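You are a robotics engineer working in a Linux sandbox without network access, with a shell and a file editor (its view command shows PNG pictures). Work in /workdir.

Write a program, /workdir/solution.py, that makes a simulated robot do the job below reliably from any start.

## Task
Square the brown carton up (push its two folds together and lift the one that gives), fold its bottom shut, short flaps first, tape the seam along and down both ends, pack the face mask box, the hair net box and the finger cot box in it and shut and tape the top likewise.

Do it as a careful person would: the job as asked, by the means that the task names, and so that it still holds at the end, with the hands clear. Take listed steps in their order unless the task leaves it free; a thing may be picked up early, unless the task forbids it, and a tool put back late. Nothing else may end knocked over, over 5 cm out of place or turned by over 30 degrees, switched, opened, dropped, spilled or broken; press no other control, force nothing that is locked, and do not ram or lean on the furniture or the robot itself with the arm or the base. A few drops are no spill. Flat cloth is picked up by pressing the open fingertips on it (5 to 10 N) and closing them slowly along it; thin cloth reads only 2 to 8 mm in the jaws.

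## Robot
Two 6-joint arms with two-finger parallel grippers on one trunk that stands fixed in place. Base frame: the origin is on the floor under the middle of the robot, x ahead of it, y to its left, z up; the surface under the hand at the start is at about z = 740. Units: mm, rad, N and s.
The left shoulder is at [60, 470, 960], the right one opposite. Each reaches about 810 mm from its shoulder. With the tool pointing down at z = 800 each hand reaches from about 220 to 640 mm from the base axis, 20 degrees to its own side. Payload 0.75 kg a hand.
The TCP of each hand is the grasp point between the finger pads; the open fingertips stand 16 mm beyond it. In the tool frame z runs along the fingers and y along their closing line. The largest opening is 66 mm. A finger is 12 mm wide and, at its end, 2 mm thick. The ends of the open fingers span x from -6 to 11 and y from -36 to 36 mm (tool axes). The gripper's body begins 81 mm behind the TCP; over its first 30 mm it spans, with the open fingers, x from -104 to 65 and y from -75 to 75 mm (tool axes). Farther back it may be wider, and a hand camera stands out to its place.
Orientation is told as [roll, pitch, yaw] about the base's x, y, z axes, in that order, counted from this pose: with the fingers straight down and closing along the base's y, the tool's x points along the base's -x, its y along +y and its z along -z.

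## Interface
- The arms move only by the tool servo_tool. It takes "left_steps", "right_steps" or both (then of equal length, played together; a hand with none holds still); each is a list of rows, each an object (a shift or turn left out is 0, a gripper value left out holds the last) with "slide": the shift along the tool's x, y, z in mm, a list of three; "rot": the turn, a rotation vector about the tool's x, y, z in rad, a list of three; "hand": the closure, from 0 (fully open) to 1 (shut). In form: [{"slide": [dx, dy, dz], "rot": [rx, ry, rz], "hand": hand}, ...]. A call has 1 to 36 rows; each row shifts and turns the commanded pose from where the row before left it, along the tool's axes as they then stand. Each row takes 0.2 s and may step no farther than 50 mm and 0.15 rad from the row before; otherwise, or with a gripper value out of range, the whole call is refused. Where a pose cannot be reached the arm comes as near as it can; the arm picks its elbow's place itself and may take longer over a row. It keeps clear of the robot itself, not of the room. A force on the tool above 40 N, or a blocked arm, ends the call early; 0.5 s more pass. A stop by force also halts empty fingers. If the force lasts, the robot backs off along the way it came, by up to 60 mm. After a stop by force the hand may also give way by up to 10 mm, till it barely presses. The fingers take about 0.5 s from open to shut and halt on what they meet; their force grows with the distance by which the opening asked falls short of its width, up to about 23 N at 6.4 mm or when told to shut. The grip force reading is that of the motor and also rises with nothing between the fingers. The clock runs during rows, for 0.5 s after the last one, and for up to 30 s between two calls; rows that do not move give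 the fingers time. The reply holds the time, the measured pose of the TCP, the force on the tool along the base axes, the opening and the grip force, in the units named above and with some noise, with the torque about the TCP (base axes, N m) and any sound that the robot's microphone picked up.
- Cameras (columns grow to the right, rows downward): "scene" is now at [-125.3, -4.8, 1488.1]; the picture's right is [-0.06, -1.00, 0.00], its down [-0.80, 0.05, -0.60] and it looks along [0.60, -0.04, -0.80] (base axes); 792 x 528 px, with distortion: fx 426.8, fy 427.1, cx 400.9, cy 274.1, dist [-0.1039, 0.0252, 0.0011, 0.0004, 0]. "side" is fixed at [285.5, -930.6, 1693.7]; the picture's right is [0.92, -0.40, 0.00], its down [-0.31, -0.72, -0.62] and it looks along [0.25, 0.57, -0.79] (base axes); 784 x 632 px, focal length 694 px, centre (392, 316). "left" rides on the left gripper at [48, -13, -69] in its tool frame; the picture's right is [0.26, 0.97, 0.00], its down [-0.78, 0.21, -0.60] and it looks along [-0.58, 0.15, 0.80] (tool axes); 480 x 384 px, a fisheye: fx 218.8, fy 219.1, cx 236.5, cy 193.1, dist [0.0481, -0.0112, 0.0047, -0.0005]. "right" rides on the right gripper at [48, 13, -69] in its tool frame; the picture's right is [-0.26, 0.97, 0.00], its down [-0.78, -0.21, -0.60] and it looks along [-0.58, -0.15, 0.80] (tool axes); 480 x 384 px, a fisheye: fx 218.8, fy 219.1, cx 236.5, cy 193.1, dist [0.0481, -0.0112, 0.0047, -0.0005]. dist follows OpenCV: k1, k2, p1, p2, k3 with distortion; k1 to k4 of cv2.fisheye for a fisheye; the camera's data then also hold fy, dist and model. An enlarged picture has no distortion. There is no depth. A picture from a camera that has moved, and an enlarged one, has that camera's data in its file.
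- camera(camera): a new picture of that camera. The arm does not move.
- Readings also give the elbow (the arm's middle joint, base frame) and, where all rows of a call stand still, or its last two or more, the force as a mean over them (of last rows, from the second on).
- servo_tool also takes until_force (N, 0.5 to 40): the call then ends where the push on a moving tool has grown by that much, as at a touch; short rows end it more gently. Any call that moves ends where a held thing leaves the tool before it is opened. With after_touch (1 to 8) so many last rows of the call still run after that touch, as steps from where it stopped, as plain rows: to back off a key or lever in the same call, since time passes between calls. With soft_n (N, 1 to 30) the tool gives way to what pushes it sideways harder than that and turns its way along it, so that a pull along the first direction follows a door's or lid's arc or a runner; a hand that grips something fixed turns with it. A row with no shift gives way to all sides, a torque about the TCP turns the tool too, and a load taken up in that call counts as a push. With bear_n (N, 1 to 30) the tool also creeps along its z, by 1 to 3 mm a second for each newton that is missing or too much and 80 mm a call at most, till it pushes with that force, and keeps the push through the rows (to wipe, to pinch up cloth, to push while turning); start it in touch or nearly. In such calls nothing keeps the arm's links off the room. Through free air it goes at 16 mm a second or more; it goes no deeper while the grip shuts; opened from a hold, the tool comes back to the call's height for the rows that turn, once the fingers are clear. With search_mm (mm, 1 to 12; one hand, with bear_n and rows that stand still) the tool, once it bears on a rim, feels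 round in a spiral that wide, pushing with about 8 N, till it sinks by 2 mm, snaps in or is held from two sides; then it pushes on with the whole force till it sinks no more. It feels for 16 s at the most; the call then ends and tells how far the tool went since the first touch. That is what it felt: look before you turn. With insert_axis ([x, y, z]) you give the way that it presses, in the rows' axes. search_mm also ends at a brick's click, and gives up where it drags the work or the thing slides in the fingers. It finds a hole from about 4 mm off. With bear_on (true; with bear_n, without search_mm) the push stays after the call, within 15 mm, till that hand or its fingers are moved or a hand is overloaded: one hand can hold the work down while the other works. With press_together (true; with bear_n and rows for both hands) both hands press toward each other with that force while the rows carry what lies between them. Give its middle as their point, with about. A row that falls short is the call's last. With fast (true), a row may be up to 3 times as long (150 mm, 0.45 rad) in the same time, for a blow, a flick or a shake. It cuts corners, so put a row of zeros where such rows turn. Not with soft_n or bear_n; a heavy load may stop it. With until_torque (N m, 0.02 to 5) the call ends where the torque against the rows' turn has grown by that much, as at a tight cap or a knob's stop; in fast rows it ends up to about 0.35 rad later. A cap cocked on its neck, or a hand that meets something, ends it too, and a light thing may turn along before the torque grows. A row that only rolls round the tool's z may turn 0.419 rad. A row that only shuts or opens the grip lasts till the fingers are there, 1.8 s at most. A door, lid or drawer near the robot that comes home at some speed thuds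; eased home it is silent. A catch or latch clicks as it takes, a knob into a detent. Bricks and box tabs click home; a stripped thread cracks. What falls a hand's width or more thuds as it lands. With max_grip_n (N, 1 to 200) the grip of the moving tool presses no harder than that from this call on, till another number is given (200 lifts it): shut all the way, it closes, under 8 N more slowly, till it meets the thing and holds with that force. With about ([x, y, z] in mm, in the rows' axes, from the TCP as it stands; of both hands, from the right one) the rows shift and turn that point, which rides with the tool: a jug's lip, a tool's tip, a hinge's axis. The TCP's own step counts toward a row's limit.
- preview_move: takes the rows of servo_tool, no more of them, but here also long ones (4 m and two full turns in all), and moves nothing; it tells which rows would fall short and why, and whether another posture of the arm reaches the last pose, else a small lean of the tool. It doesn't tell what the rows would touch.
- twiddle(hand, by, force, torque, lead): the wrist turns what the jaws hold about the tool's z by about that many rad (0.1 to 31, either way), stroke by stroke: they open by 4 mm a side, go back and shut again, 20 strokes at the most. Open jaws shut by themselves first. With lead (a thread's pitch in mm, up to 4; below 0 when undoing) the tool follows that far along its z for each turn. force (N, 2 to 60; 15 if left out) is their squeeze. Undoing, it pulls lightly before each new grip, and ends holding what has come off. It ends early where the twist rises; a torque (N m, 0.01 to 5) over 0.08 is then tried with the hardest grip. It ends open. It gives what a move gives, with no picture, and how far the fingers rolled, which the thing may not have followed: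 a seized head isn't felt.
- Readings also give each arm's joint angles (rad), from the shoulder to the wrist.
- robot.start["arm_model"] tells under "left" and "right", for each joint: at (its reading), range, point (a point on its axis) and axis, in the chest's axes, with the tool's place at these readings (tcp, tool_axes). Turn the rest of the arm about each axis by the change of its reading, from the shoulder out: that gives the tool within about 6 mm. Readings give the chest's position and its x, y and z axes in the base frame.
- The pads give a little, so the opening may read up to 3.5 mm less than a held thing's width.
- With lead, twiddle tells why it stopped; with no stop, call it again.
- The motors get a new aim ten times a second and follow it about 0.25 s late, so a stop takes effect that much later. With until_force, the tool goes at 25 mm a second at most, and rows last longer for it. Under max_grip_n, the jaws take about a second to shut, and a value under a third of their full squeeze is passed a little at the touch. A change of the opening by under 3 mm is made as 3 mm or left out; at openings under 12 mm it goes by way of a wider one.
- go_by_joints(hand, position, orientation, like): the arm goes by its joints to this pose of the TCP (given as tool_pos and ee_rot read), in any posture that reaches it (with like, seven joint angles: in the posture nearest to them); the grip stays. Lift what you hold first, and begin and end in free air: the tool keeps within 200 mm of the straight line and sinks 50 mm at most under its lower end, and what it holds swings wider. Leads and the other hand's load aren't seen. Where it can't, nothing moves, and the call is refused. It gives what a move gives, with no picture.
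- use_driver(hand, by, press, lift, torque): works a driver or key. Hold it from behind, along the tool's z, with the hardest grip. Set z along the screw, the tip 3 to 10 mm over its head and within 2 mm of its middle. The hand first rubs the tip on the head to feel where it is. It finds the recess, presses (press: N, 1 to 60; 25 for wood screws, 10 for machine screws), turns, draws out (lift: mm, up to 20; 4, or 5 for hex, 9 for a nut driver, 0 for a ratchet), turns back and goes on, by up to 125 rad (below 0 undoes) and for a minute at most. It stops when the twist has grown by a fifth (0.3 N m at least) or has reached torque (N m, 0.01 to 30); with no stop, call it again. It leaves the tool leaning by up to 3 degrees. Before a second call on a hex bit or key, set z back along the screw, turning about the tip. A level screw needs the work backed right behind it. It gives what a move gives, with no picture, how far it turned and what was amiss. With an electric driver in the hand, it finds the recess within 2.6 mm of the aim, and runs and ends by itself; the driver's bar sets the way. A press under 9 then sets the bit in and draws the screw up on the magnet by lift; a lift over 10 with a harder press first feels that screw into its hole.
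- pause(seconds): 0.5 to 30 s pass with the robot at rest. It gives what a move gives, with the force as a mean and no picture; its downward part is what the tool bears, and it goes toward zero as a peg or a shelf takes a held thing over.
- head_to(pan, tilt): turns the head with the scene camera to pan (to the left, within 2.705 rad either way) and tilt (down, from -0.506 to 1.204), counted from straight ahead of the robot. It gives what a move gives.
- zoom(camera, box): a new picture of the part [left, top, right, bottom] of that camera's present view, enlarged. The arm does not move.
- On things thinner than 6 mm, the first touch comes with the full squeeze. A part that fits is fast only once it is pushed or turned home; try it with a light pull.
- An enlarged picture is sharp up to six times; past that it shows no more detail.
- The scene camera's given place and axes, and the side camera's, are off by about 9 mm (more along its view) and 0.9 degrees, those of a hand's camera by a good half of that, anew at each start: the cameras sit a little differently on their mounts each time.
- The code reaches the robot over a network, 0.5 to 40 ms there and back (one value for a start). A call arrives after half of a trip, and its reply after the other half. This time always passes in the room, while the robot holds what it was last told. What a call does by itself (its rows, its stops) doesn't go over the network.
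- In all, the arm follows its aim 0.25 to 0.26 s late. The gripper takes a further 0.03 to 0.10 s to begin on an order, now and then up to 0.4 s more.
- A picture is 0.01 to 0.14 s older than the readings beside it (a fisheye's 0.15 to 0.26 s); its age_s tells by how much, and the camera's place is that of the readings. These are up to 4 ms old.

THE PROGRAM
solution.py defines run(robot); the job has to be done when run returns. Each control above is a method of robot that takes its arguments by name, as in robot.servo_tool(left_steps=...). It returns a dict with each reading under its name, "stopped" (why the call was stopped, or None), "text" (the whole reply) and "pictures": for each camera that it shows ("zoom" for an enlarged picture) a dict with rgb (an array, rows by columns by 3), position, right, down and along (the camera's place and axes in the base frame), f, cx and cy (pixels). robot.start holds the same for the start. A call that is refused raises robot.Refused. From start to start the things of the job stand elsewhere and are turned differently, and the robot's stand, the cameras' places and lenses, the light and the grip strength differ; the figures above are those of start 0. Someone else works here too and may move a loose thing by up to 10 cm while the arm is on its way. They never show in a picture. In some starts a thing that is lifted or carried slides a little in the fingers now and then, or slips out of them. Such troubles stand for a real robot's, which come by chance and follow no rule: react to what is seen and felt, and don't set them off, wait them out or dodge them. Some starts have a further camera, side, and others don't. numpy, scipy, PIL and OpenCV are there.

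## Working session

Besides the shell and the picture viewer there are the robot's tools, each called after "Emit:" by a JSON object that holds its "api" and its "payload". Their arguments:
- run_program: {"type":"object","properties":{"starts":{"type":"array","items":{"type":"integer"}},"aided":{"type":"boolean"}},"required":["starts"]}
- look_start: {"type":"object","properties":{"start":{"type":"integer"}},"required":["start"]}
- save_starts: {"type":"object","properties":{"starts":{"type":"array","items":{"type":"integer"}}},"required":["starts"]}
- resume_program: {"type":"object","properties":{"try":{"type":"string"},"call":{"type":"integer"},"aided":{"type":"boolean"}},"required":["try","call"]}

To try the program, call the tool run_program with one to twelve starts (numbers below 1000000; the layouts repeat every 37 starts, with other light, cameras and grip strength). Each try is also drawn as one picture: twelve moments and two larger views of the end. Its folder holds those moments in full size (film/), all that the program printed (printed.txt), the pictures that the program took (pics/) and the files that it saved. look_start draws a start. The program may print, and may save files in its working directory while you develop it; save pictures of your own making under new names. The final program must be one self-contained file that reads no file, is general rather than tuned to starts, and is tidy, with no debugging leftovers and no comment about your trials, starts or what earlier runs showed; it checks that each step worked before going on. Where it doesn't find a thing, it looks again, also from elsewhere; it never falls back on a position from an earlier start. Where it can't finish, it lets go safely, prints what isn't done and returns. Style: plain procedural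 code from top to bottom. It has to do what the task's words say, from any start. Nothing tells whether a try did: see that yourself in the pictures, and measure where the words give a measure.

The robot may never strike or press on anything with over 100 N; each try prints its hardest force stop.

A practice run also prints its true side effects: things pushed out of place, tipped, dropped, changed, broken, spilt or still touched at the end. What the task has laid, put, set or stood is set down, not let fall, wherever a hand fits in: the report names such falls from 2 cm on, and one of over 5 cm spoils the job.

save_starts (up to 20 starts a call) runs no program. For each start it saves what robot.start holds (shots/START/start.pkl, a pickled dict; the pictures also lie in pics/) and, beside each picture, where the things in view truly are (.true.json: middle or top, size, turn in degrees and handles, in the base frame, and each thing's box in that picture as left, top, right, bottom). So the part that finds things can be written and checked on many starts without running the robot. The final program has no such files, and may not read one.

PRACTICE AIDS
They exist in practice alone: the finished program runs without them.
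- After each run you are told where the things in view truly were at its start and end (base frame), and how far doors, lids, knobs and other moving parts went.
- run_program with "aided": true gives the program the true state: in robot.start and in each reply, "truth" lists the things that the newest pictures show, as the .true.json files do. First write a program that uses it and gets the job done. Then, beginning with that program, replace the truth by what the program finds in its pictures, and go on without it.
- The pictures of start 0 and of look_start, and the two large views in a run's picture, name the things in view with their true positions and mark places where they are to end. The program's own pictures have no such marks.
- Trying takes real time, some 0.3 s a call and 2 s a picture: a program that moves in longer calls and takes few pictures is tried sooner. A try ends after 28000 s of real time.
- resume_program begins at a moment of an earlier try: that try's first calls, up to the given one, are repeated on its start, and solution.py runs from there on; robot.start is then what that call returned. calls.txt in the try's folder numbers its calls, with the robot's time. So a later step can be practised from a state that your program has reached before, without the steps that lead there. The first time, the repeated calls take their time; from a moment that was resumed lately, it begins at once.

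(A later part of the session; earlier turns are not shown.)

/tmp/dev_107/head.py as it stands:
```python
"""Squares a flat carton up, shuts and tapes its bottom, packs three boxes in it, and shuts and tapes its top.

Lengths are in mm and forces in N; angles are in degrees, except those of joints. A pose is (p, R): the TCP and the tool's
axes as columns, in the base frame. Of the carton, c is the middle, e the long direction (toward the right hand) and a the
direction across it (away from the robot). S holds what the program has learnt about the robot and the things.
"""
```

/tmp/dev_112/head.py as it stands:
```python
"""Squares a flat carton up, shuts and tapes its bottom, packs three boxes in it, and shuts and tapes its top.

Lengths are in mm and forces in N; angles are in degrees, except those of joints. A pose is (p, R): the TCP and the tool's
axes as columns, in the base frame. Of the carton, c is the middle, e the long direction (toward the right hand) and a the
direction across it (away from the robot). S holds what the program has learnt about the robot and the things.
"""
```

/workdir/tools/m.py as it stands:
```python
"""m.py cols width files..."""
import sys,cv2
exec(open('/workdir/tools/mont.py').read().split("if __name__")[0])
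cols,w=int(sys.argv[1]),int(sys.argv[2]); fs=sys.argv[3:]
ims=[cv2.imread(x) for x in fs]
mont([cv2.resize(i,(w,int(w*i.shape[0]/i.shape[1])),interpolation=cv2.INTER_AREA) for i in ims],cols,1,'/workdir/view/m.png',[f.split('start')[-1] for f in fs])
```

Emit:
{"api": "resume_program", "payload": {"try": "113_start197", "call": 416, "aided": true}}

```text
start 197: the program ran to its end; ended at 902 s after 142 calls; force stops 0; side effects: none; picture: runs/115_start197/film.png
truly, at the start (base frame, mm): face mask box middle [462.0, 65.0, 765.0], turned 110.0 degrees; brown carton inside top [506.0, -188.0, 828.0], turned -103.0 degrees; hair net box middle [544.0, 95.0, 763.0], turned 110.0 degrees; finger cot box middle [625.0, 125.0, 761.0], turned 110.0 degrees; brown carton back bottom flap middle [421.0, -343.0, 752.0], turned to 0.0 degrees (shut 90.0, open 0.0); brown carton front bottom flap middle [458.0, -177.0, 742.0], turned to 0.0 degrees (shut 90.0, open 0.0); brown carton left bottom flap middle [469.0, -144.0, 749.0], turned to 0.0 degrees (shut 90.0, open 0.0); brown carton right bottom flap middle [417.0, -378.0, 745.0], turned to -0.0 degrees (shut 90.0, open 0.0); brown carton back wall middle [512.0, -363.0, 752.0], turned to 178.0 degrees (shut 90.0, open 0.0); brown carton left wall middle [557.0, -163.0, 749.0], turned to 2.0 degrees (shut 90.0, open 0.0); brown carton right wall middle [505.0, -398.0, 745.0], turned to 2.0 degrees (shut 90.0, open 0.0); brown carton back top flap middle [604.0, -384.0, 752.0], turned to 0.0 degrees (shut 90.0, open 0.0); brown carton front top flap middle [641.0, -218.0, 742.0], turned to 0.0 degrees (shut 90.0, open 0.0); brown carton left top flap middle [645.0, -183.0, 749.0], turned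 to 0.0 degrees (shut 90.0, open 0.0); red tape gun middle [530.0, -577.0, 769.0], turned 26.0 degrees; order tray middle [544.0, 95.0, 745.0], turned 110.0 degrees
truly, at the end (base frame, mm): brown carton middle [292.0, -236.0, 876.0], turned -60.0 degrees; face mask box middle [461.0, 66.0, 765.0], turned 110.0 degrees; brown carton inside top [367.0, -193.0, 921.0], turned -60.0 degrees; hair net box middle [544.0, 96.0, 763.0], turned 110.0 degrees; finger cot box middle [625.0, 125.0, 761.0], turned 110.0 degrees; brown carton right wall middle [429.0, -301.0, 876.0], turned to 87.7 degrees (shut 90.0, open 0.0); brown carton left wall middle [309.0, -90.0, 876.0], turned to 87.7 degrees (shut 90.0, open 0.0); brown carton right bottom flap middle [409.0, -263.0, 923.0], turned to 89.8 degrees (shut 90.0, open 0.0); brown carton left bottom flap middle [329.0, -128.0, 923.0], turned to 89.8 degrees (shut 90.0, open 0.0); brown carton right top flap middle [429.0, -302.0, 787.0], turned to 0.0 degrees (shut 90.0, open 0.0); brown carton left top flap middle [309.0, -91.0, 787.0], turned to 1.1 degrees (shut 90.0, open 0.0); brown carton back bottom flap middle [408.0, -177.0, 927.0], turned to 90.1 degrees (shut 90.0, open 0.0); brown carton front bottom flap middle [329.0, -214.0, 927.0], turned to 90.1 degrees (shut 90.0, open 0.0); brown carton back wall middle [446.0, -155.0, 876.0], turned to 92.3 degrees (shut 90.0, open 0.0); red tape gun middle [443.0, -600.0, 769.0], turned 21.0 degrees; brown carton back top flap middle [445.0, -156.0, 783.0], turned to 1.0 degrees (shut 90.0, open 0.0)
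truly, parts that move: brown carton back bottom flap turns from 90 (shut) to 0 (open) degrees: 0 at the start, -1.6 to 90.3 on the way, 90.1 at the end; brown carton front bottom flap turns from 90 (shut) to 0 (open) degrees: 0 at the start, -1.6 to 90.3 on the way, 90.1 at the end; brown carton left bottom flap turns from 90 (shut) to 0 (open) degrees: 0 at the start, 0 to 104.9 on the way, 89.8 at the end; brown carton right bottom flap turns from 90 (shut) to 0 (open) degrees: -0 at the start, -0 to 111.9 on the way, 89.8 at the end; brown carton back wall turns from 90 (shut) to 0 (open) degrees: 178 at the start, 62.6 to 178 on the way, 92.3 at the end; brown carton left wall turns from 90 (shut) to 0 (open) degrees: 2 at the start, 2 to 117.4 on the way, 87.7 at the end; brown carton right wall turns from 90 (shut) to 0 (open) degrees: 2 at the start, 2 to 117.4 on the way, 87.7 at the end; brown carton back top flap turns from 90 (shut) to 0 (open) degrees: 0 at the start, -0.2 to 2.1 on the way, 1 at the end
The carton is packed and taped shut.
```

```bash
cd /workdir; grep -E 'fallen|ground|tipped|off |AGAIN|SEEN tape' runs/115_start197/notes.txt | sed 's/c\[.*| //' | cut -c1-120 | head -24; python3 tools/m.py 4 300 runs/115_start197/film/0[0-7]*
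```

```text
422 SEEN tape gun [523 -595 -5] bad0.60 d0.7
426 SEEN tape gun wide [523 -596 -6] bad0.62 d0.7
428 SEEN tape gun right [616 -277 -76] bad0.96 d19.8
430 SEEN tape gun [515 -573 14] bad0.70 d12.0
436 SEEN tape gun wide [511 -573 14] bad0.71 d1.2
438 SEEN tape gun right [598 -311 177] bad0.93 d19.6
440 SEEN tape gun [525 -602 11] bad0.30 d1.5
fallen [524.96134414 -601.72256256 11.33408128] overturned_gun
ground [524.96134414 -601.72256256 -3.66591872]
444 fallen gripped r p[411 -598 764] e[-1 -1 0] r0.3 F[-4 1 2] w22
445 tipped r p[410 -650 823] e[-1 3 -3] r1.0 F[-2 4 -1] w22
447 off r p[386 -725 846] e[0 2 2] r0.5 F[-2 6 3] w66
451 SEEN tape gun [493 -691 -15] bad0.65 d1.1 err[9. -20.]
455 SEEN tape gun wide [493 -691 -15] bad0.65 d1.1 err[9. -20.]
457 SEEN tape gun right [475 -619 14] bad0.62 d2.6 err[-4. 35.]
459 SEEN tape gun [477 -677 1] bad0.07 d1.0 err[-6. -15.]
fallen [476.79787799 -677.05223171 0.64643467] standing_gun
ground [476.79787799 -677.05223171 0.64643467]
466 fallen gripped r p[365 -679 780] e[0 -1 1] r0.2 F[-2 1 1] w34
467 tipped r p[365 -715 785] e[0 1 0] r0.6 F[-2 4 -1] w34
469 off r p[347 -774 835] e[2 2 0] r0.3 F[-3 5 1] w66
473 SEEN tape gun [483 -743 -26] bad0.29 d0.7
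477 SEEN tape gun [483 -743 -26] bad0.29 d0.7
479 SEEN tape gun right [485 -746 -26] bad0.51 d0.8 err[-4. -10.]
```

View /workdir/view/m.png

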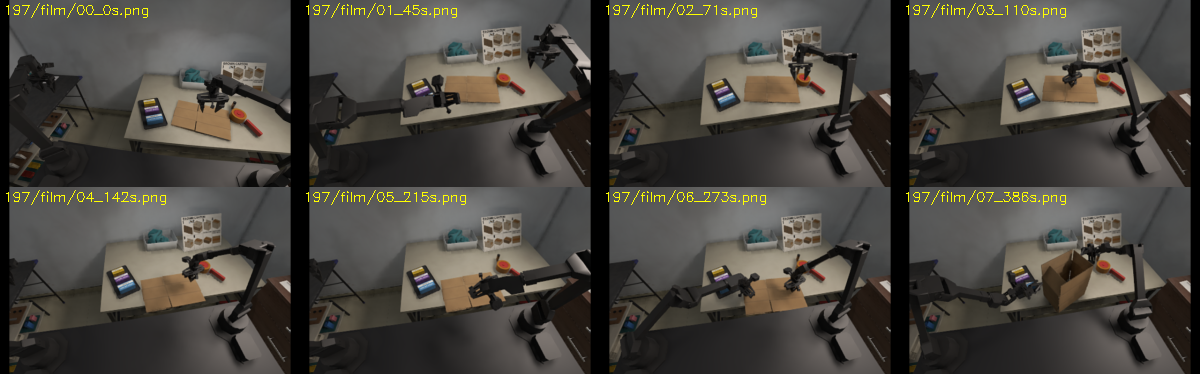

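```bash
cd /workdir; ./mk.sh dev/t1.py; SHOW=FAILED,AGAIN python3 tools/dry.py 25 | tail -2; python3 tools/final.py; diff /tmp/final_112.py solution.py | grep '^>' | cut -c1-150; python3 -c "import ast;ast.parse(open('solution.py').read())" && cp solution.py /tmp/final_116.py && rm -rf /tmp/dev_116 && cp -r dev /tmp/dev_116; grep -cE "say\(|note\(|STATE|PATCH|LAST_STAGE|truth" solution.py
```

```text
dry ok 537 calls 973 s
/workdir/solution.py 2206 lines, longest 140
undefined set() unused set()
hover unused {'e', 'c'}
> def overturned_gun(place):
>     """The hub and the axes of the gun as it may lie after a fall, with its side plate up."""
>     return vec(*place[:2], TABLE + 25), level(heading(place[2])) @ turn(X, 180)
> 
> 
> def find_fallen_gun():
>     """The place and the stance of a gun that does not lie on its side plate."""
>     for stance in (standing_gun, overturned_gun):
>         with suppress(Failed):
>             return locate('tape gun', lambda x: gun_solids(*stance(x)), gun_in,
>                           covers=lambda x: gun_covers(*stance(x)), free=['right'], most=0.5), stance
>     raise Failed('the tape gun cannot be seen')
> 
> 
> def gun_ground(place, poses, aside=0):
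>     """The nearest place to which the gun can slide from the given one, where the arm is at ease in poses(ground),
>     and where the gun has room to lie, so far to its right."""
>         yield from gun_room(ground - heading(ground[2] + 90) * aside)
> def tipping(place, stance):
>     """The poses that take the fallen gun's handle and tip the gun over the edge of its roll."""
>     (hub, axes), u = stance(place), heading(place[2])
>     half, degrees = (25, 50) if stance is standing_gun else (55, 76)
>     edge = vec(*hub[:2], TABLE) - heading(place[2] + 90) * half
>     return [(edge + turn(u, deg) @ (hub + axes @ SPOT - edge), turn(u, deg) @ lean(-u, 15)) for deg in np.linspace(0, degrees, 5)]
> 
> 
>     """Looks how the fallen gun lies, and tips it on by quarter turns till it is on its side plate."""
>     for _ in range(3):
>         with suppress(Failed):
>             return find_gun(0.45, free=['right'])
>         place, stance = find_fallen_gun()
>         S['things'].update({name: upright(stance(place)[0], heading(place[2]), (60, 30, 55)) for name in gun_blocks(place)})
>         ground = place if stance is standing_gun else gun_ground(place, lambda ground: tipping(ground, stance), 160)
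>         way = [tipping(x, stance)[0] for x in np.linspace(place, ground, 6, endpoint=False)] + tipping(ground, stance)
>         enter('right', [backed(way[0], 90)] + way, grip=66, rest=2)
>         settle('right')
>         go('right', way[0], step=10)
>         jaws('right', 0, max_grip_n=200)
>         go('right', *way[1:], step=12, spin=0.06)
>         jaws('right', 66)
>         go('right', backed(way[-1], 80), step=8)
>         park('right')
0
```

Emit:
{"api": "run_program", "payload": {"starts": [210,211,212,213,214,215,216,217,218,219,220,221]}}

```text
start 210: the program ran to its end; ended at 1275 s after 795 calls; force stops 0; side effects: none; picture: runs/116_start210/film.png
truly, at the start (base frame, mm): face mask box middle [268.0, 247.0, 765.0], turned 99.0 degrees; brown carton inside top [335.0, -130.0, 828.0], turned 10.0 degrees; hair net box middle [354.0, 261.0, 763.0], turned 99.0 degrees; finger cot box middle [439.0, 276.0, 761.0], turned 99.0 degrees; order tray middle [354.0, 261.0, 745.0], turned 99.0 degrees; brown carton left wall middle [293.0, -92.0, 749.0], turned to 2.0 degrees (shut 90.0, open 0.0); brown carton left top flap middle [278.0, -3.0, 749.0], turned to 0.0 degrees (shut 90.0, open 0.0); brown carton left bottom flap middle [308.0, -180.0, 749.0], turned to 0.0 degrees (shut 90.0, open 0.0); brown carton back top flap middle [479.0, 35.0, 752.0], turned to 0.0 degrees (shut 90.0, open 0.0); brown carton front top flap middle [312.0, 7.0, 742.0], turned to 0.0 degrees (shut 90.0, open 0.0); brown carton front bottom flap middle [343.0, -178.0, 742.0], turned to 0.0 degrees (shut 90.0, open 0.0); brown carton back wall middle [495.0, -57.0, 752.0], turned to 178.0 degrees (shut 90.0, open 0.0); brown carton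 back bottom flap middle [511.0, -150.0, 752.0], turned to 0.0 degrees (shut 90.0, open 0.0)
truly, at the end (base frame, mm): brown carton middle [454.0, -164.0, 792.0], turned -69.0 degrees; face mask box middle [355.0, -149.0, 768.0], turned -69.0 degrees; brown carton inside top [372.0, -195.0, 748.0], turned -69.0 degrees; hair net box middle [355.0, -150.0, 808.0], turned -69.0 degrees; finger cot box middle [394.0, -254.0, 764.0], turned -69.0 degrees; red tape gun middle [332.0, -471.0, 769.0], turned 11.0 degrees; brown carton right top flap middle [400.0, -272.0, 839.0], turned to 89.9 degrees (shut 90.0, open 0.0); brown carton right wall middle [417.0, -312.0, 792.0], turned to 87.7 degrees (shut 90.0, open 0.0); brown carton back top flap middle [334.0, -217.0, 843.0], turned to 90.2 degrees (shut 90.0, open 0.0); brown carton back wall middle [293.0, -232.0, 792.0], turned to 92.3 degrees (shut 90.0, open 0.0); order tray middle [354.0, 261.0, 745.0], turned 99.0 degrees
truly, parts that move: brown carton left wall turns from 90 (shut) to 0 (open) degrees: 2 at the start, 2 to 116.2 on the way, 87.7 at the end; brown carton left top flap turns from 90 (shut) to 0 (open) degrees: 0 at the start, 0 to 96.3 on the way, 89.9 at the end; brown carton left bottom flap turns from 90 (shut) to 0 (open) degrees: 0 at the start, 0 to 98.9 on the way, 89.7 at the end; brown carton back top flap turns from 90 (shut) to 0 (open) degrees: 0 at the start, -0.6 to 90.3 on the way, 90.2 at the end; brown carton front top flap turns from 90 (shut) to 0 (open) degrees: 0 at the start, -1.5 to 90.3 on the way, 90.2 at the end; brown carton front bottom flap turns from 90 (shut) to 0 (open) degrees: 0 at the start, -1.3 to 90.3 on the way, 90 at the end; brown carton back wall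 turns from 90 (shut) to 0 (open) degrees: 178 at the start, 63.8 to 178 on the way, 92.3 at the end; brown carton back bottom flap turns from 90 (shut) to 0 (open) degrees: 0 at the start, -1 to 90.3 on the way, 90 at the end
The carton is packed and taped shut.

start 211: the program ran to its end; ended at 1185 s after 752 calls; force stops 0; side effects: none; picture: runs/116_start211/film.png
truly, at the start (base frame, mm): brown carton middle [410.0, -136.0, 742.0], turned -72.0 degrees; face mask box middle [426.0, 102.0, 765.0], turned 94.0 degrees; brown carton inside top [367.0, -150.0, 828.0], turned -72.0 degrees; hair net box middle [513.0, 108.0, 763.0], turned 94.0 degrees; finger cot box middle [599.0, 115.0, 761.0], turned 94.0 degrees; brown carton front bottom flap middle [320.0, -165.0, 742.0], turned to 0.0 degrees (shut 90.0, open 0.0); brown carton left bottom flap middle [313.0, -130.0, 749.0], turned to 0.0 degrees (shut 90.0, open 0.0); brown carton left wall middle [399.0, -103.0, 749.0], turned to 2.0 degrees (shut 90.0, open 0.0); brown carton back bottom flap middle [371.0, -327.0, 752.0], turned to 0.0 degrees (shut 90.0, open 0.0); brown carton back wall middle [461.0, -298.0, 752.0], turned to 178.0 degrees (shut 90.0, open 0.0); brown carton left top flap middle [485.0, -76.0, 749.0], turned to 0.0 degrees (shut 90.0, open 0.0); brown carton front top flap middle [499.0, -108.0, 742.0], turned to 0.0 degrees (shut 90.0, open 0.0); brown carton back top flap middle [550.0, -270.0, 752.0], turned to 0.0 degrees (shut 90.0, open 0.0); order tray middle [513.0, 108.0, 745.0], turned 94.0 degrees; red tape gun middle [395.0, -500.0, 769.0], turned -11.0 degrees
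truly, at the end (base frame, mm): brown carton middle [460.0, -161.0, 792.0], turned -69.0 degrees; face mask box middle [365.0, -145.0, 768.0], turned 111.0 degrees; brown carton inside top [379.0, -192.0, 748.0], turned -69.0 degrees; hair net box middle [364.0, -145.0, 808.0], turned 111.0 degrees; finger cot box middle [404.0, -251.0, 764.0], turned -69.0 degrees; red tape gun middle [378.0, -493.0, 769.0], turned -11.0 degrees; brown carton right top flap middle [407.0, -269.0, 839.0], turned to 89.9 degrees (shut 90.0, open 0.0); brown carton right wall middle [424.0, -309.0, 792.0], turned to 87.7 degrees (shut 90.0, open 0.0); brown carton back top flap middle [341.0, -214.0, 843.0], turned to 90.2 degrees (shut 90.0, open 0.0); brown carton back wall middle [300.0, -230.0, 792.0], turned to 92.3 degrees (shut 90.0, open 0.0)
truly, parts that move: brown carton front bottom flap turns from 90 (shut) to 0 (open) degrees: 0 at the start, -1.5 to 90.3 on the way, 90 at the end; brown carton left bottom flap turns from 90 (shut) to 0 (open) degrees: 0 at the start, 0 to 96 on the way, 89.7 at the end; brown carton left wall turns from 90 (shut) to 0 (open) degrees: 2 at the start, 2 to 116.3 on the way, 87.7 at the end; brown carton back bottom flap turns from 90 (shut) to 0 (open) degrees: 0 at the start, -1.7 to 90.3 on the way, 90 at the end; brown carton back wall turns from 90 (shut) to 0 (open) degrees: 178 at the start, 63.7 to 178 on the way, 92.3 at the end; brown carton left top flap turns from 90 (shut) to 0 (open) degrees: 0 at the start, 0 to 94 on the way, 89.9 at the end; brown carton front top flap turns from 90 (shut) to 0 (open) degrees: 0 at the start, -1.6 to 90.3 on the way, 90.2 at the end; brown carton back top flap turns from 90 (shut) to 0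 (open) degrees: 0 at the start, -0.7 to 90.3 on the way, 90.2 at the end
The carton is packed and taped shut.

start 212: the program ran to its end; ended at 1189 s after 741 calls; force stops 0; side effects: none; picture: runs/116_start212/film.png
truly, at the start (base frame, mm): brown carton middle [384.0, -169.0, 742.0], turned -55.0 degrees; face mask box middle [321.0, 186.0, 765.0], turned 66.0 degrees; brown carton inside top [348.0, -195.0, 828.0], turned -55.0 degrees; hair net box middle [402.0, 151.0, 763.0], turned 66.0 degrees; finger cot box middle [480.0, 116.0, 761.0], turned 66.0 degrees; brown carton left bottom flap middle [290.0, -192.0, 749.0], turned to 0.0 degrees (shut 90.0, open 0.0); brown carton front bottom flap middle [307.0, -223.0, 742.0], turned to 0.0 degrees (shut 90.0, open 0.0); brown carton left wall middle [364.0, -140.0, 749.0], turned to 2.0 degrees (shut 90.0, open 0.0); order tray middle [402.0, 151.0, 745.0], turned 66.0 degrees; brown carton back bottom flap middle [405.0, -362.0, 752.0], turned to 0.0 degrees (shut 90.0, open 0.0); brown carton back wall middle [482.0, -308.0, 752.0], turned to 178.0 degrees (shut 90.0, open 0.0); brown carton left top flap middle [438.0, -89.0, 749.0], turned to 0.0 degrees (shut 90.0, open 0.0); brown carton front top flap middle [461.0, -115.0, 742.0], turned to 0.0 degrees (shut 90.0, open 0.0); brown carton right bottom flap middle [428.0, -389.0, 745.0], turned to -0.0 degrees (shut 90.0, open 0.0); brown carton right wall middle [502.0, -337.0, 745.0], turned to 2.0 degrees (shut 90.0, open 0.0); brown carton back top flap middle [559.0, -254.0, 752.0], turned to 0.0 degrees (shut 90.0, open 0.0)
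truly, at the end (base frame, mm): brown carton middle [460.0, -158.0, 792.0], turned -69.0 degrees; face mask box middle [361.0, -140.0, 768.0], turned 111.0 degrees; brown carton inside top [379.0, -189.0, 748.0], turned -69.0 degrees; hair net box middle [360.0, -140.0, 808.0], turned 111.0 degrees; finger cot box middle [402.0, -249.0, 764.0], turned -69.0 degrees; red tape gun middle [336.0, -531.0, 769.0], turned -5.0 degrees; brown carton right top flap middle [408.0, -266.0, 839.0], turned to 89.9 degrees (shut 90.0, open 0.0); brown carton right wall middle [425.0, -306.0, 792.0], turned to 87.7 degrees (shut 90.0, open 0.0); brown carton back top flap middle [341.0, -211.0, 843.0], turned to 90.2 degrees (shut 90.0, open 0.0); brown carton back wall middle [301.0, -227.0, 792.0], turned to 92.3 degrees (shut 90.0, open 0.0); brown carton right bottom flap middle [408.0, -266.0, 745.0], turned to 89.7 degrees (shut 90.0, open 0.0)
truly, parts that move: brown carton left bottom flap turns from 90 (shut) to 0 (open) degrees: 0 at the start, 0 to 98.4 on the way, 89.7 at the end; brown carton front bottom flap turns from 90 (shut) to 0 (open) degrees: 0 at the start, -1.4 to 90.3 on the way, 90 at the end; brown carton left wall turns from 90 (shut) to 0 (open) degrees: 2 at the start, 2 to 114.6 on the way, 87.7 at the end; brown carton back bottom flap turns from 90 (shut) to 0 (open) degrees: 0 at the start, -2 to 90.3 on the way, 90 at the end; brown carton back wall turns from 90 (shut) to 0 (open) degrees: 178 at the start, 65.4 to 178 on the way, 92.3 at the end; brown carton left top flap turns from 90 (shut) to 0 (open) degrees: 0 at the start, 0 to 93.6 on the way, 89.9 at the end; brown carton front top flap turns from 90 (shut) to 0 (open) degrees: 0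 at the start, -1 to 90.3 on the way, 90.2 at the end; brown carton right bottom flap turns from 90 (shut) to 0 (open) degrees: -0 at the start, -0 to 109.4 on the way, 89.7 at the end
The carton is packed and taped shut.

start 213: the program ran to its end; ended at 1250 s after 785 calls; force stops 0; side effects: none; picture: runs/116_start213/film.png
truly, at the start (base frame, mm): brown carton middle [429.0, -123.0, 742.0], turned -78.0 degrees; face mask box middle [440.0, 201.0, 765.0], turned 90.0 degrees; brown carton inside top [386.0, -133.0, 828.0], turned -78.0 degrees; hair net box middle [528.0, 201.0, 763.0], turned 90.0 degrees; finger cot box middle [614.0, 200.0, 761.0], turned 90.0 degrees; brown carton front bottom flap middle [338.0, -143.0, 742.0], turned to 0.0 degrees (shut 90.0, open 0.0); brown carton left bottom flap middle [334.0, -108.0, 749.0], turned to 0.0 degrees (shut 90.0, open 0.0); brown carton back bottom flap middle [374.0, -309.0, 752.0], turned to 0.0 degrees (shut 90.0, open 0.0); brown carton left wall middle [422.0, -89.0, 749.0], turned to 2.0 degrees (shut 90.0, open 0.0); brown carton back wall middle [466.0, -289.0, 752.0], turned to 178.0 degrees (shut 90.0, open 0.0); brown carton right bottom flap middle [385.0, -343.0, 745.0], turned to -0.0 degrees (shut 90.0, open 0.0); brown carton front top flap middle [521.0, -103.0, 742.0], turned to 0.0 degrees (shut 90.0, open 0.0); brown carton left top flap middle [510.0, -70.0, 749.0], turned to 0.0 degrees (shut 90.0, open 0.0); order tray middle [528.0, 201.0, 745.0], turned 90.0 degrees; brown carton back top flap middle [557.0, -269.0, 752.0], turned to 0.0 degrees (shut 90.0, open 0.0); brown carton right top flap middle [561.0, -304.0, 745.0], turned to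 -0.0 degrees (shut 90.0, open 0.0)
truly, at the end (base frame, mm): brown carton middle [459.0, -157.0, 792.0], turned -68.0 degrees; face mask box middle [367.0, -144.0, 768.0], turned 111.0 degrees; brown carton inside top [378.0, -190.0, 748.0], turned -68.0 degrees; hair net box middle [363.0, -141.0, 808.0], turned 111.0 degrees; finger cot box middle [403.0, -247.0, 764.0], turned -68.0 degrees; red tape gun middle [432.0, -489.0, 769.0], turned 11.0 degrees; brown carton right top flap middle [407.0, -266.0, 839.0], turned to 89.9 degrees (shut 90.0, open 0.0); brown carton right wall middle [425.0, -306.0, 792.0], turned to 87.7 degrees (shut 90.0, open 0.0); brown carton back top flap middle [340.0, -212.0, 843.0], turned to 90.2 degrees (shut 90.0, open 0.0); brown carton back wall middle [300.0, -228.0, 792.0], turned to 92.3 degrees (shut 90.0, open 0.0); brown carton right bottom flap middle [407.0, -266.0, 745.0], turned to 89.7 degrees (shut 90.0, open 0.0)
truly, parts that move: brown carton front bottom flap turns from 90 (shut) to 0 (open) degrees: 0 at the start, -1.9 to 90.3 on the way, 90 at the end; brown carton left bottom flap turns from 90 (shut) to 0 (open) degrees: 0 at the start, 0 to 102 on the way, 89.7 at the end; brown carton back bottom flap turns from 90 (shut) to 0 (open) degrees: 0 at the start, -1.9 to 90.3 on the way, 90 at the end; brown carton left wall turns from 90 (shut) to 0 (open) degrees: 2 at the start, 2 to 115.3 on the way, 87.7 at the end; brown carton back wall turns from 90 (shut) to 0 (open) degrees: 178 at the start, 64.7 to 178 on the way, 92.3 at the end; brown carton right bottom flap turns from 90 (shut) to 0 (open) degrees: -0 at the start, -0 to 113.4 on the way, 89.7 at the end; brown carton front top flap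 turns from 90 (shut) to 0 (open) degrees: 0 at the start, -2.5 to 90.3 on the way, 90.2 at the end; brown carton left top flap turns from 90 (shut) to 0 (open) degrees: 0 at the start, 0 to 95.7 on the way, 89.9 at the end
Once more, because a move was stopped: stopped in row 6 (left hand): the held thing left the tool; the commanded pose is now the measured one
The carton is packed and taped shut.

start 214: the program ran to its end; ended at 1254 s after 767 calls; force stops 0; side effects: none; picture: runs/116_start214/film.png
truly, at the start (base frame, mm): brown carton middle [345.0, -56.0, 742.0], turned -102.0 degrees; face mask box middle [245.0, 227.0, 765.0], turned 91.0 degrees; brown carton inside top [301.0, -47.0, 828.0], turned -102.0 degrees; hair net box middle [333.0, 229.0, 763.0], turned 91.0 degrees; finger cot box middle [419.0, 230.0, 761.0], turned 91.0 degrees; brown carton left wall middle [352.0, -22.0, 749.0], turned to 2.0 degrees (shut 90.0, open 0.0); brown carton left top flap middle [440.0, -40.0, 749.0], turned to 0.0 degrees (shut 90.0, open 0.0); brown carton left bottom flap middle [264.0, -4.0, 749.0], turned to 0.0 degrees (shut 90.0, open 0.0); brown carton front top flap middle [437.0, -75.0, 742.0], turned to 0.0 degrees (shut 90.0, open 0.0); brown carton front bottom flap middle [253.0, -37.0, 742.0], turned to 0.0 degrees (shut 90.0, open 0.0); order tray middle [333.0, 229.0, 745.0], turned 91.0 degrees; brown carton back wall middle [311.0, -223.0, 752.0], turned to 178.0 degrees (shut 90.0, open 0.0); brown carton back top flap middle [403.0, -241.0, 752.0], turned to 0.0 degrees (shut 90.0, open 0.0); brown carton back bottom flap middle [219.0, -204.0, 752.0], turned to 0.0 degrees (shut 90.0, open 0.0);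 brown carton right wall middle [304.0, -257.0, 745.0], turned to 2.0 degrees (shut 90.0, open 0.0); brown carton right top flap middle [392.0, -275.0, 745.0], turned to -0.0 degrees (shut 90.0, open 0.0)
truly, at the end (base frame, mm): brown carton middle [453.0, -167.0, 792.0], turned -69.0 degrees; face mask box middle [356.0, -152.0, 768.0], turned -70.0 degrees; brown carton inside top [372.0, -198.0, 748.0], turned -69.0 degrees; hair net box middle [356.0, -151.0, 808.0], turned -69.0 degrees; finger cot box middle [395.0, -257.0, 764.0], turned -69.0 degrees; red tape gun middle [370.0, -515.0, 769.0], turned -23.0 degrees; brown carton right top flap middle [400.0, -275.0, 839.0], turned to 89.9 degrees (shut 90.0, open 0.0); brown carton right wall middle [416.0, -315.0, 792.0], turned to 87.7 degrees (shut 90.0, open 0.0); brown carton back top flap middle [333.0, -220.0, 843.0], turned to 90.1 degrees (shut 90.0, open 0.0); brown carton back wall middle [293.0, -235.0, 792.0], turned to 92.3 degrees (shut 90.0, open 0.0)
truly, parts that move: brown carton left wall turns from 90 (shut) to 0 (open) degrees: 2 at the start, 2 to 115.9 on the way, 87.7 at the end; brown carton left top flap turns from 90 (shut) to 0 (open) degrees: 0 at the start, 0 to 96.6 on the way, 89.9 at the end; brown carton left bottom flap turns from 90 (shut) to 0 (open) degrees: 0 at the start, 0 to 99.5 on the way, 89.7 at the end; brown carton front top flap turns from 90 (shut) to 0 (open) degrees: 0 at the start, -0.8 to 90.3 on the way, 90.2 at the end; brown carton front bottom flap turns from 90 (shut) to 0 (open) degrees: 0 at the start, -1.3 to 90.3 on the way, 90 at the end; brown carton back wall turns from 90 (shut) to 0 (open) degrees: 178 at the start, 64.1 to 178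 on the way, 92.3 at the end; brown carton back top flap turns from 90 (shut) to 0 (open) degrees: 0 at the start, -1 to 90.3 on the way, 90.1 at the end; brown carton back bottom flap turns from 90 (shut) to 0 (open) degrees: 0 at the start, -1.3 to 90.3 on the way, 90 at the end
The carton is packed and taped shut.

start 215: the program ran to its end; ended at 1183 s after 725 calls; force stops 0; side effects: none; picture: runs/116_start215/film.png
truly, at the start (base frame, mm): brown carton middle [357.0, -63.0, 742.0], turned -87.0 degrees; face mask box middle [477.0, 194.0, 765.0], turned 120.0 degrees; brown carton inside top [312.0, -65.0, 828.0], turned -87.0 degrees; hair net box middle [553.0, 238.0, 763.0], turned 120.0 degrees; finger cot box middle [628.0, 281.0, 761.0], turned 120.0 degrees; brown carton back wall middle [364.0, -233.0, 752.0], turned to 178.0 degrees (shut 90.0, open 0.0); brown carton left wall middle [355.0, -28.0, 749.0], turned to 2.0 degrees (shut 90.0, open 0.0); brown carton front bottom flap middle [263.0, -67.0, 742.0], turned to 0.0 degrees (shut 90.0, open 0.0); brown carton back bottom flap middle [270.0, -237.0, 752.0], turned to 0.0 degrees (shut 90.0, open 0.0); order tray middle [553.0, 238.0, 745.0], turned 120.0 degrees; brown carton left bottom flap middle [265.0, -32.0, 749.0], turned to 0.0 degrees (shut 90.0, open 0.0); brown carton front top flap middle [450.0, -59.0, 742.0], turned to 0.0 degrees (shut 90.0, open 0.0); brown carton back top flap middle [458.0, -229.0, 752.0], turned to 0.0 degrees (shut 90.0, open 0.0); brown carton left top flap middle [445.0, -24.0, 749.0], turned to 0.0 degrees (shut 90.0, open 0.0); red tape gun middle [402.0, -457.0, 769.0], turned -3.0 degrees
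truly, at the end (base frame, mm): brown carton middle [456.0, -162.0, 792.0], turned -69.0 degrees; face mask box middle [357.0, -145.0, 768.0], turned 111.0 degrees; brown carton inside top [375.0, -193.0, 748.0], turned -69.0 degrees; hair net box middle [358.0, -144.0, 808.0], turned 110.0 degrees; finger cot box middle [400.0, -254.0, 764.0], turned -69.0 degrees; red tape gun middle [391.0, -453.0, 769.0], turned -3.0 degrees; brown carton right top flap middle [403.0, -270.0, 839.0], turned to 89.9 degrees (shut 90.0, open 0.0); brown carton right wall middle [420.0, -310.0, 792.0], turned to 87.7 degrees (shut 90.0, open 0.0); brown carton back top flap middle [337.0, -215.0, 843.0], turned to 90.2 degrees (shut 90.0, open 0.0); brown carton back wall middle [296.0, -230.0, 792.0], turned to 92.3 degrees (shut 90.0, open 0.0)
truly, parts that move: brown carton back wall turns from 90 (shut) to 0 (open) degrees: 178 at the start, 63.9 to 178 on the way, 92.3 at the end; brown carton left wall turns from 90 (shut) to 0 (open) degrees: 2 at the start, 2 to 116.1 on the way, 87.7 at the end; brown carton front bottom flap turns from 90 (shut) to 0 (open) degrees: 0 at the start, -1.5 to 90.3 on the way, 90 at the end; brown carton back bottom flap turns from 90 (shut) to 0 (open) degrees: 0 at the start, -1.4 to 90.3 on the way, 90 at the end; brown carton left bottom flap turns from 90 (shut) to 0 (open) degrees: 0 at the start, 0 to 101 on the way, 89.7 at the end; brown carton front top flap turns from 90 (shut) to 0 (open) degrees: 0 at the start, -0.9 to 90.3 on the way, 90.2 at the end; brown carton back top flap turns from 90 (shut) to 0 (open) degrees: 0 at the start, -0.9 to 90.3 on the way, 90.2 at the end; brown carton left top flap turns from 90 (shut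) to 0 (open) degrees: 0 at the start, 0 to 97 on the way, 89.9 at the end
The carton is packed and taped shut.

start 216: the program ran to its end; ended at 1216 s after 733 calls; force stops 0; side effects: none; picture: runs/116_start216/film.png
truly, at the start (base frame, mm): brown carton middle [400.0, -222.0, 742.0], turned -116.0 degrees; face mask box middle [520.0, 105.0, 765.0], turned -76.0 degrees; brown carton inside top [361.0, -202.0, 828.0], turned -116.0 degrees; hair net box middle [435.0, 84.0, 763.0], turned -76.0 degrees; finger cot box middle [351.0, 64.0, 761.0], turned -76.0 degrees; brown carton left wall middle [416.0, -190.0, 749.0], turned to 2.0 degrees (shut 90.0, open 0.0); brown carton left bottom flap middle [336.0, -150.0, 749.0], turned to 0.0 degrees (shut 90.0, open 0.0); brown carton front bottom flap middle [316.0, -180.0, 742.0], turned to 0.0 degrees (shut 90.0, open 0.0); brown carton back wall middle [325.0, -374.0, 752.0], turned to 178.0 degrees (shut 90.0, open 0.0); brown carton left top flap middle [497.0, -230.0, 749.0], turned to 0.0 degrees (shut 90.0, open 0.0); brown carton back bottom flap middle [241.0, -332.0, 752.0], turned to 0.0 degrees (shut 90.0, open 0.0); brown carton front top flap middle [484.0, -264.0, 742.0], turned to 0.0 degrees (shut 90.0, open 0.0); order tray middle [435.0, 84.0, 745.0], turned -76.0 degrees; brown carton back top flap middle [409.0, -416.0, 752.0], turned to 0.0 degrees (shut 90.0, open 0.0); red tape gun middle [376.0, -620.0, 769.0], turned 13.0 degrees
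truly, at the end (base frame, mm): brown carton middle [440.0, -189.0, 792.0], turned -73.0 degrees; face mask box middle [343.0, -167.0, 768.0], turned -73.0 degrees; brown carton inside top [358.0, -216.0, 748.0], turned -73.0 degrees; hair net box middle [344.0, -167.0, 808.0], turned -73.0 degrees; finger cot box middle [378.0, -279.0, 764.0], turned 107.0 degrees; red tape gun middle [363.0, -626.0, 769.0], turned 13.0 degrees; brown carton right top flap middle [381.0, -294.0, 839.0], turned to 89.9 degrees (shut 90.0, open 0.0); brown carton right wall middle [395.0, -335.0, 792.0], turned to 87.7 degrees (shut 90.0, open 0.0); brown carton back top flap middle [318.0, -235.0, 843.0], turned to 90.2 degrees (shut 90.0, open 0.0); brown carton back wall middle [277.0, -248.0, 792.0], turned to 92.3 degrees (shut 90.0, open 0.0); brown carton front top flap middle [399.0, -202.0, 843.0], turned to 90.2 degrees (shut 90.0, open 0.0)
truly, parts that move: brown carton left wall turns from 90 (shut) to 0 (open) degrees: 2 at the start, 2 to 115.3 on the way, 87.7 at the end; brown carton left bottom flap turns from 90 (shut) to 0 (open) degrees: 0 at the start, 0 to 101.9 on the way, 89.7 at the end; brown carton front bottom flap turns from 90 (shut) to 0 (open) degrees: 0 at the start, -0.7 to 90.3 on the way, 90 at the end; brown carton back wall turns from 90 (shut) to 0 (open) degrees: 178 at the start, 64.7 to 178 on the way, 92.3 at the end; brown carton left top flap turns from 90 (shut) to 0 (open) degrees: 0 at the start, 0 to 97 on the way, 89.9 at the end; brown carton back bottom flap turns from 90 (shut) to 0 (open) degrees: 0 at the start, -1.2 to 90.3 on the way, 90 at the end; brown carton front top flap turns from 90 (shut) to 0 (open) degrees: 0 at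 the start, -1.1 to 90.3 on the way, 90.2 at the end; brown carton back top flap turns from 90 (shut) to 0 (open) degrees: 0 at the start, -1.2 to 90.3 on the way, 90.2 at the end
The carton is packed and taped shut.

start 217: the program ran to its end; ended at 1225 s after 751 calls; force stops 0; side effects: none; picture: runs/116_start217/film.png
truly, at the start (base frame, mm): brown carton middle [336.0, -182.0, 742.0], turned -100.0 degrees; face mask box middle [532.0, 84.0, 765.0], turned -98.0 degrees; brown carton inside top [292.0, -174.0, 828.0], turned -100.0 degrees; hair net box middle [445.0, 96.0, 763.0], turned -98.0 degrees; finger cot box middle [360.0, 108.0, 761.0], turned -98.0 degrees; brown carton back top flap middle [397.0, -366.0, 752.0], turned to 0.0 degrees (shut 90.0, open 0.0); brown carton right top flap middle [387.0, -400.0, 745.0], turned to -0.0 degrees (shut 90.0, open 0.0); brown carton back wall middle [305.0, -349.0, 752.0], turned to 178.0 degrees (shut 90.0, open 0.0); brown carton right wall middle [298.0, -384.0, 745.0], turned to 2.0 degrees (shut 90.0, open 0.0); order tray middle [445.0, 96.0, 745.0], turned -98.0 degrees; brown carton left bottom flap middle [254.0, -131.0, 749.0], turned to 0.0 degrees (shut 90.0, open 0.0); brown carton front top flap middle [428.0, -199.0, 742.0], turned to 0.0 degrees (shut 90.0, open 0.0); red tape gun middle [350.0, -552.0, 769.0], turned -6.0 degrees; brown carton left wall middle [342.0, -148.0, 749.0], turned to 2.0 degrees (shut 90.0, open 0.0); brown carton left top flap middle [431.0, -164.0, 749.0], turned to 0.0 degrees (shut 90.0, open 0.0); brown carton back bottom flap middle [213.0, -332.0, 752.0], turned to 0.0 degrees (shut 90.0, open 0.0)
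truly, at the end (base frame, mm): brown carton middle [466.0, -189.0, 792.0], turned -70.0 degrees; face mask box middle [371.0, -173.0, 768.0], turned -71.0 degrees; brown carton inside top [384.0, -219.0, 748.0], turned -70.0 degrees; hair net box middle [369.0, -170.0, 808.0], turned -71.0 degrees; finger cot box middle [407.0, -278.0, 764.0], turned 109.0 degrees; red tape gun middle [336.0, -548.0, 769.0], turned -7.0 degrees; brown carton right top flap middle [411.0, -296.0, 839.0], turned to 89.9 degrees (shut 90.0, open 0.0); brown carton right wall middle [427.0, -336.0, 792.0], turned to 87.7 degrees (shut 90.0, open 0.0); brown carton back top flap middle [346.0, -240.0, 843.0], turned to 90.2 degrees (shut 90.0, open 0.0); brown carton back wall middle [305.0, -254.0, 792.0], turned to 92.3 degrees (shut 90.0, open 0.0); brown carton right bottom flap middle [411.0, -296.0, 745.0], turned to 89.7 degrees (shut 90.0, open 0.0); brown carton front top flap middle [425.0, -204.0, 843.0], turned to 90.2 degrees (shut 90.0, open 0.0)
truly, parts that move: brown carton back top flap turns from 90 (shut) to 0 (open) degrees: 0 at the start, -0.8 to 90.3 on the way, 90.2 at the end; brown carton right top flap turns from 90 (shut) to 0 (open) degrees: -0 at the start, -0 to 111.7 on the way, 89.9 at the end; brown carton back wall turns from 90 (shut) to 0 (open) degrees: 178 at the start, 65.6 to 178 on the way, 92.3 at the end; brown carton right wall turns from 90 (shut) to 0 (open) degrees: 2 at the start, 2 to 114.4 on the way, 87.7 at the end; brown carton left bottom flap turns from 90 (shut) to 0 (open) degrees: 0 at the start, 0 to 101.2 on the way, 89.7 at the end; brown carton front top flap turns from 90 (shut) to 0 (open) degrees: 0 at the start, -0.9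 to 90.3 on the way, 90.2 at the end; brown carton left wall turns from 90 (shut) to 0 (open) degrees: 2 at the start, 2 to 114.4 on the way, 87.7 at the end; brown carton left top flap turns from 90 (shut) to 0 (open) degrees: 0 at the start, 0 to 95.6 on the way, 89.9 at the end
The carton is packed and taped shut.

start 218: the program ran to its end; ended at 1255 s after 766 calls; force stops 0; side effects: none; picture: runs/116_start218/film.png
truly, at the start (base frame, mm): face mask box middle [591.0, 75.0, 765.0], turned -90.0 degrees; brown carton inside top [458.0, -185.0, 828.0], turned -90.0 degrees; hair net box middle [503.0, 75.0, 763.0], turned -90.0 degrees; finger cot box middle [417.0, 75.0, 761.0], turned -90.0 degrees; brown carton back bottom flap middle [409.0, -355.0, 752.0], turned to 0.0 degrees (shut 90.0, open 0.0); brown carton back wall middle [503.0, -355.0, 752.0], turned to 178.0 degrees (shut 90.0, open 0.0); brown carton right bottom flap middle [413.0, -390.0, 745.0], turned to -0.0 degrees (shut 90.0, open 0.0); brown carton right wall middle [503.0, -390.0, 745.0], turned to 2.0 degrees (shut 90.0, open 0.0); order tray middle [503.0, 75.0, 745.0], turned -90.0 degrees; brown carton front bottom flap middle [409.0, -185.0, 742.0], turned to 0.0 degrees (shut 90.0, open 0.0); brown carton left bottom flap middle [413.0, -150.0, 749.0], turned to 0.0 degrees (shut 90.0, open 0.0); brown carton back top flap middle [597.0, -355.0, 752.0], turned to 0.0 degrees (shut 90.0, open 0.0); brown carton left wall middle [503.0, -150.0, 749.0], turned to 2.0 degrees (shut 90.0, open 0.0); brown carton right top flap middle [593.0, -390.0, 745.0], turned to -0.0 degrees (shut 90.0, open 0.0); brown carton front top flap middle [597.0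, -185.0, 742.0], turned to 0.0 degrees (shut 90.0, open 0.0); brown carton left top flap middle [593.0, -150.0, 749.0], turned to 0.0 degrees (shut 90.0, open 0.0)
truly, at the end (base frame, mm): brown carton middle [454.0, -163.0, 792.0], turned -69.0 degrees; face mask box middle [357.0, -147.0, 768.0], turned -69.0 degrees; brown carton inside top [373.0, -194.0, 748.0], turned -69.0 degrees; hair net box middle [357.0, -146.0, 808.0], turned -69.0 degrees; finger cot box middle [398.0, -252.0, 764.0], turned 112.0 degrees; red tape gun middle [507.0, -600.0, 769.0], turned 1.0 degrees; brown carton right top flap middle [400.0, -271.0, 839.0], turned to 89.9 degrees (shut 90.0, open 0.0); brown carton right wall middle [417.0, -311.0, 792.0], turned to 87.7 degrees (shut 90.0, open 0.0); brown carton back top flap middle [334.0, -215.0, 843.0], turned to 90.2 degrees (shut 90.0, open 0.0); brown carton back wall middle [294.0, -231.0, 792.0], turned to 92.3 degrees (shut 90.0, open 0.0); brown carton right bottom flap middle [400.0, -271.0, 745.0], turned to 89.7 degrees (shut 90.0, open 0.0)
truly, parts that move: brown carton back bottom flap turns from 90 (shut) to 0 (open) degrees: 0 at the start, -3.1 to 90.3 on the way, 90 at the end; brown carton back wall turns from 90 (shut) to 0 (open) degrees: 178 at the start, 63.5 to 178 on the way, 92.3 at the end; brown carton right bottom flap turns from 90 (shut) to 0 (open) degrees: -0 at the start, -0 to 113.1 on the way, 89.7 at the end; brown carton right wall turns from 90 (shut) to 0 (open) degrees: 2 at the start, 2 to 116.5 on the way, 87.7 at the end; brown carton front bottom flap turns from 90 (shut) to 0 (open) degrees: 0 at the start, -1.7 to 90.3 on the way, 90 at the end; brown carton left bottom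 flap turns from 90 (shut) to 0 (open) degrees: 0 at the start, 0 to 101.6 on the way, 89.7 at the end; brown carton back top flap turns from 90 (shut) to 0 (open) degrees: 0 at the start, -0.4 to 90.3 on the way, 90.2 at the end; brown carton left wall turns from 90 (shut) to 0 (open) degrees: 2 at the start, 2 to 116.5 on the way, 87.7 at the end
The carton is packed and taped shut.

start 219: the program ran to its end; ended at 1175 s after 720 calls; force stops 0; side effects: none; picture: runs/116_start219/film.png
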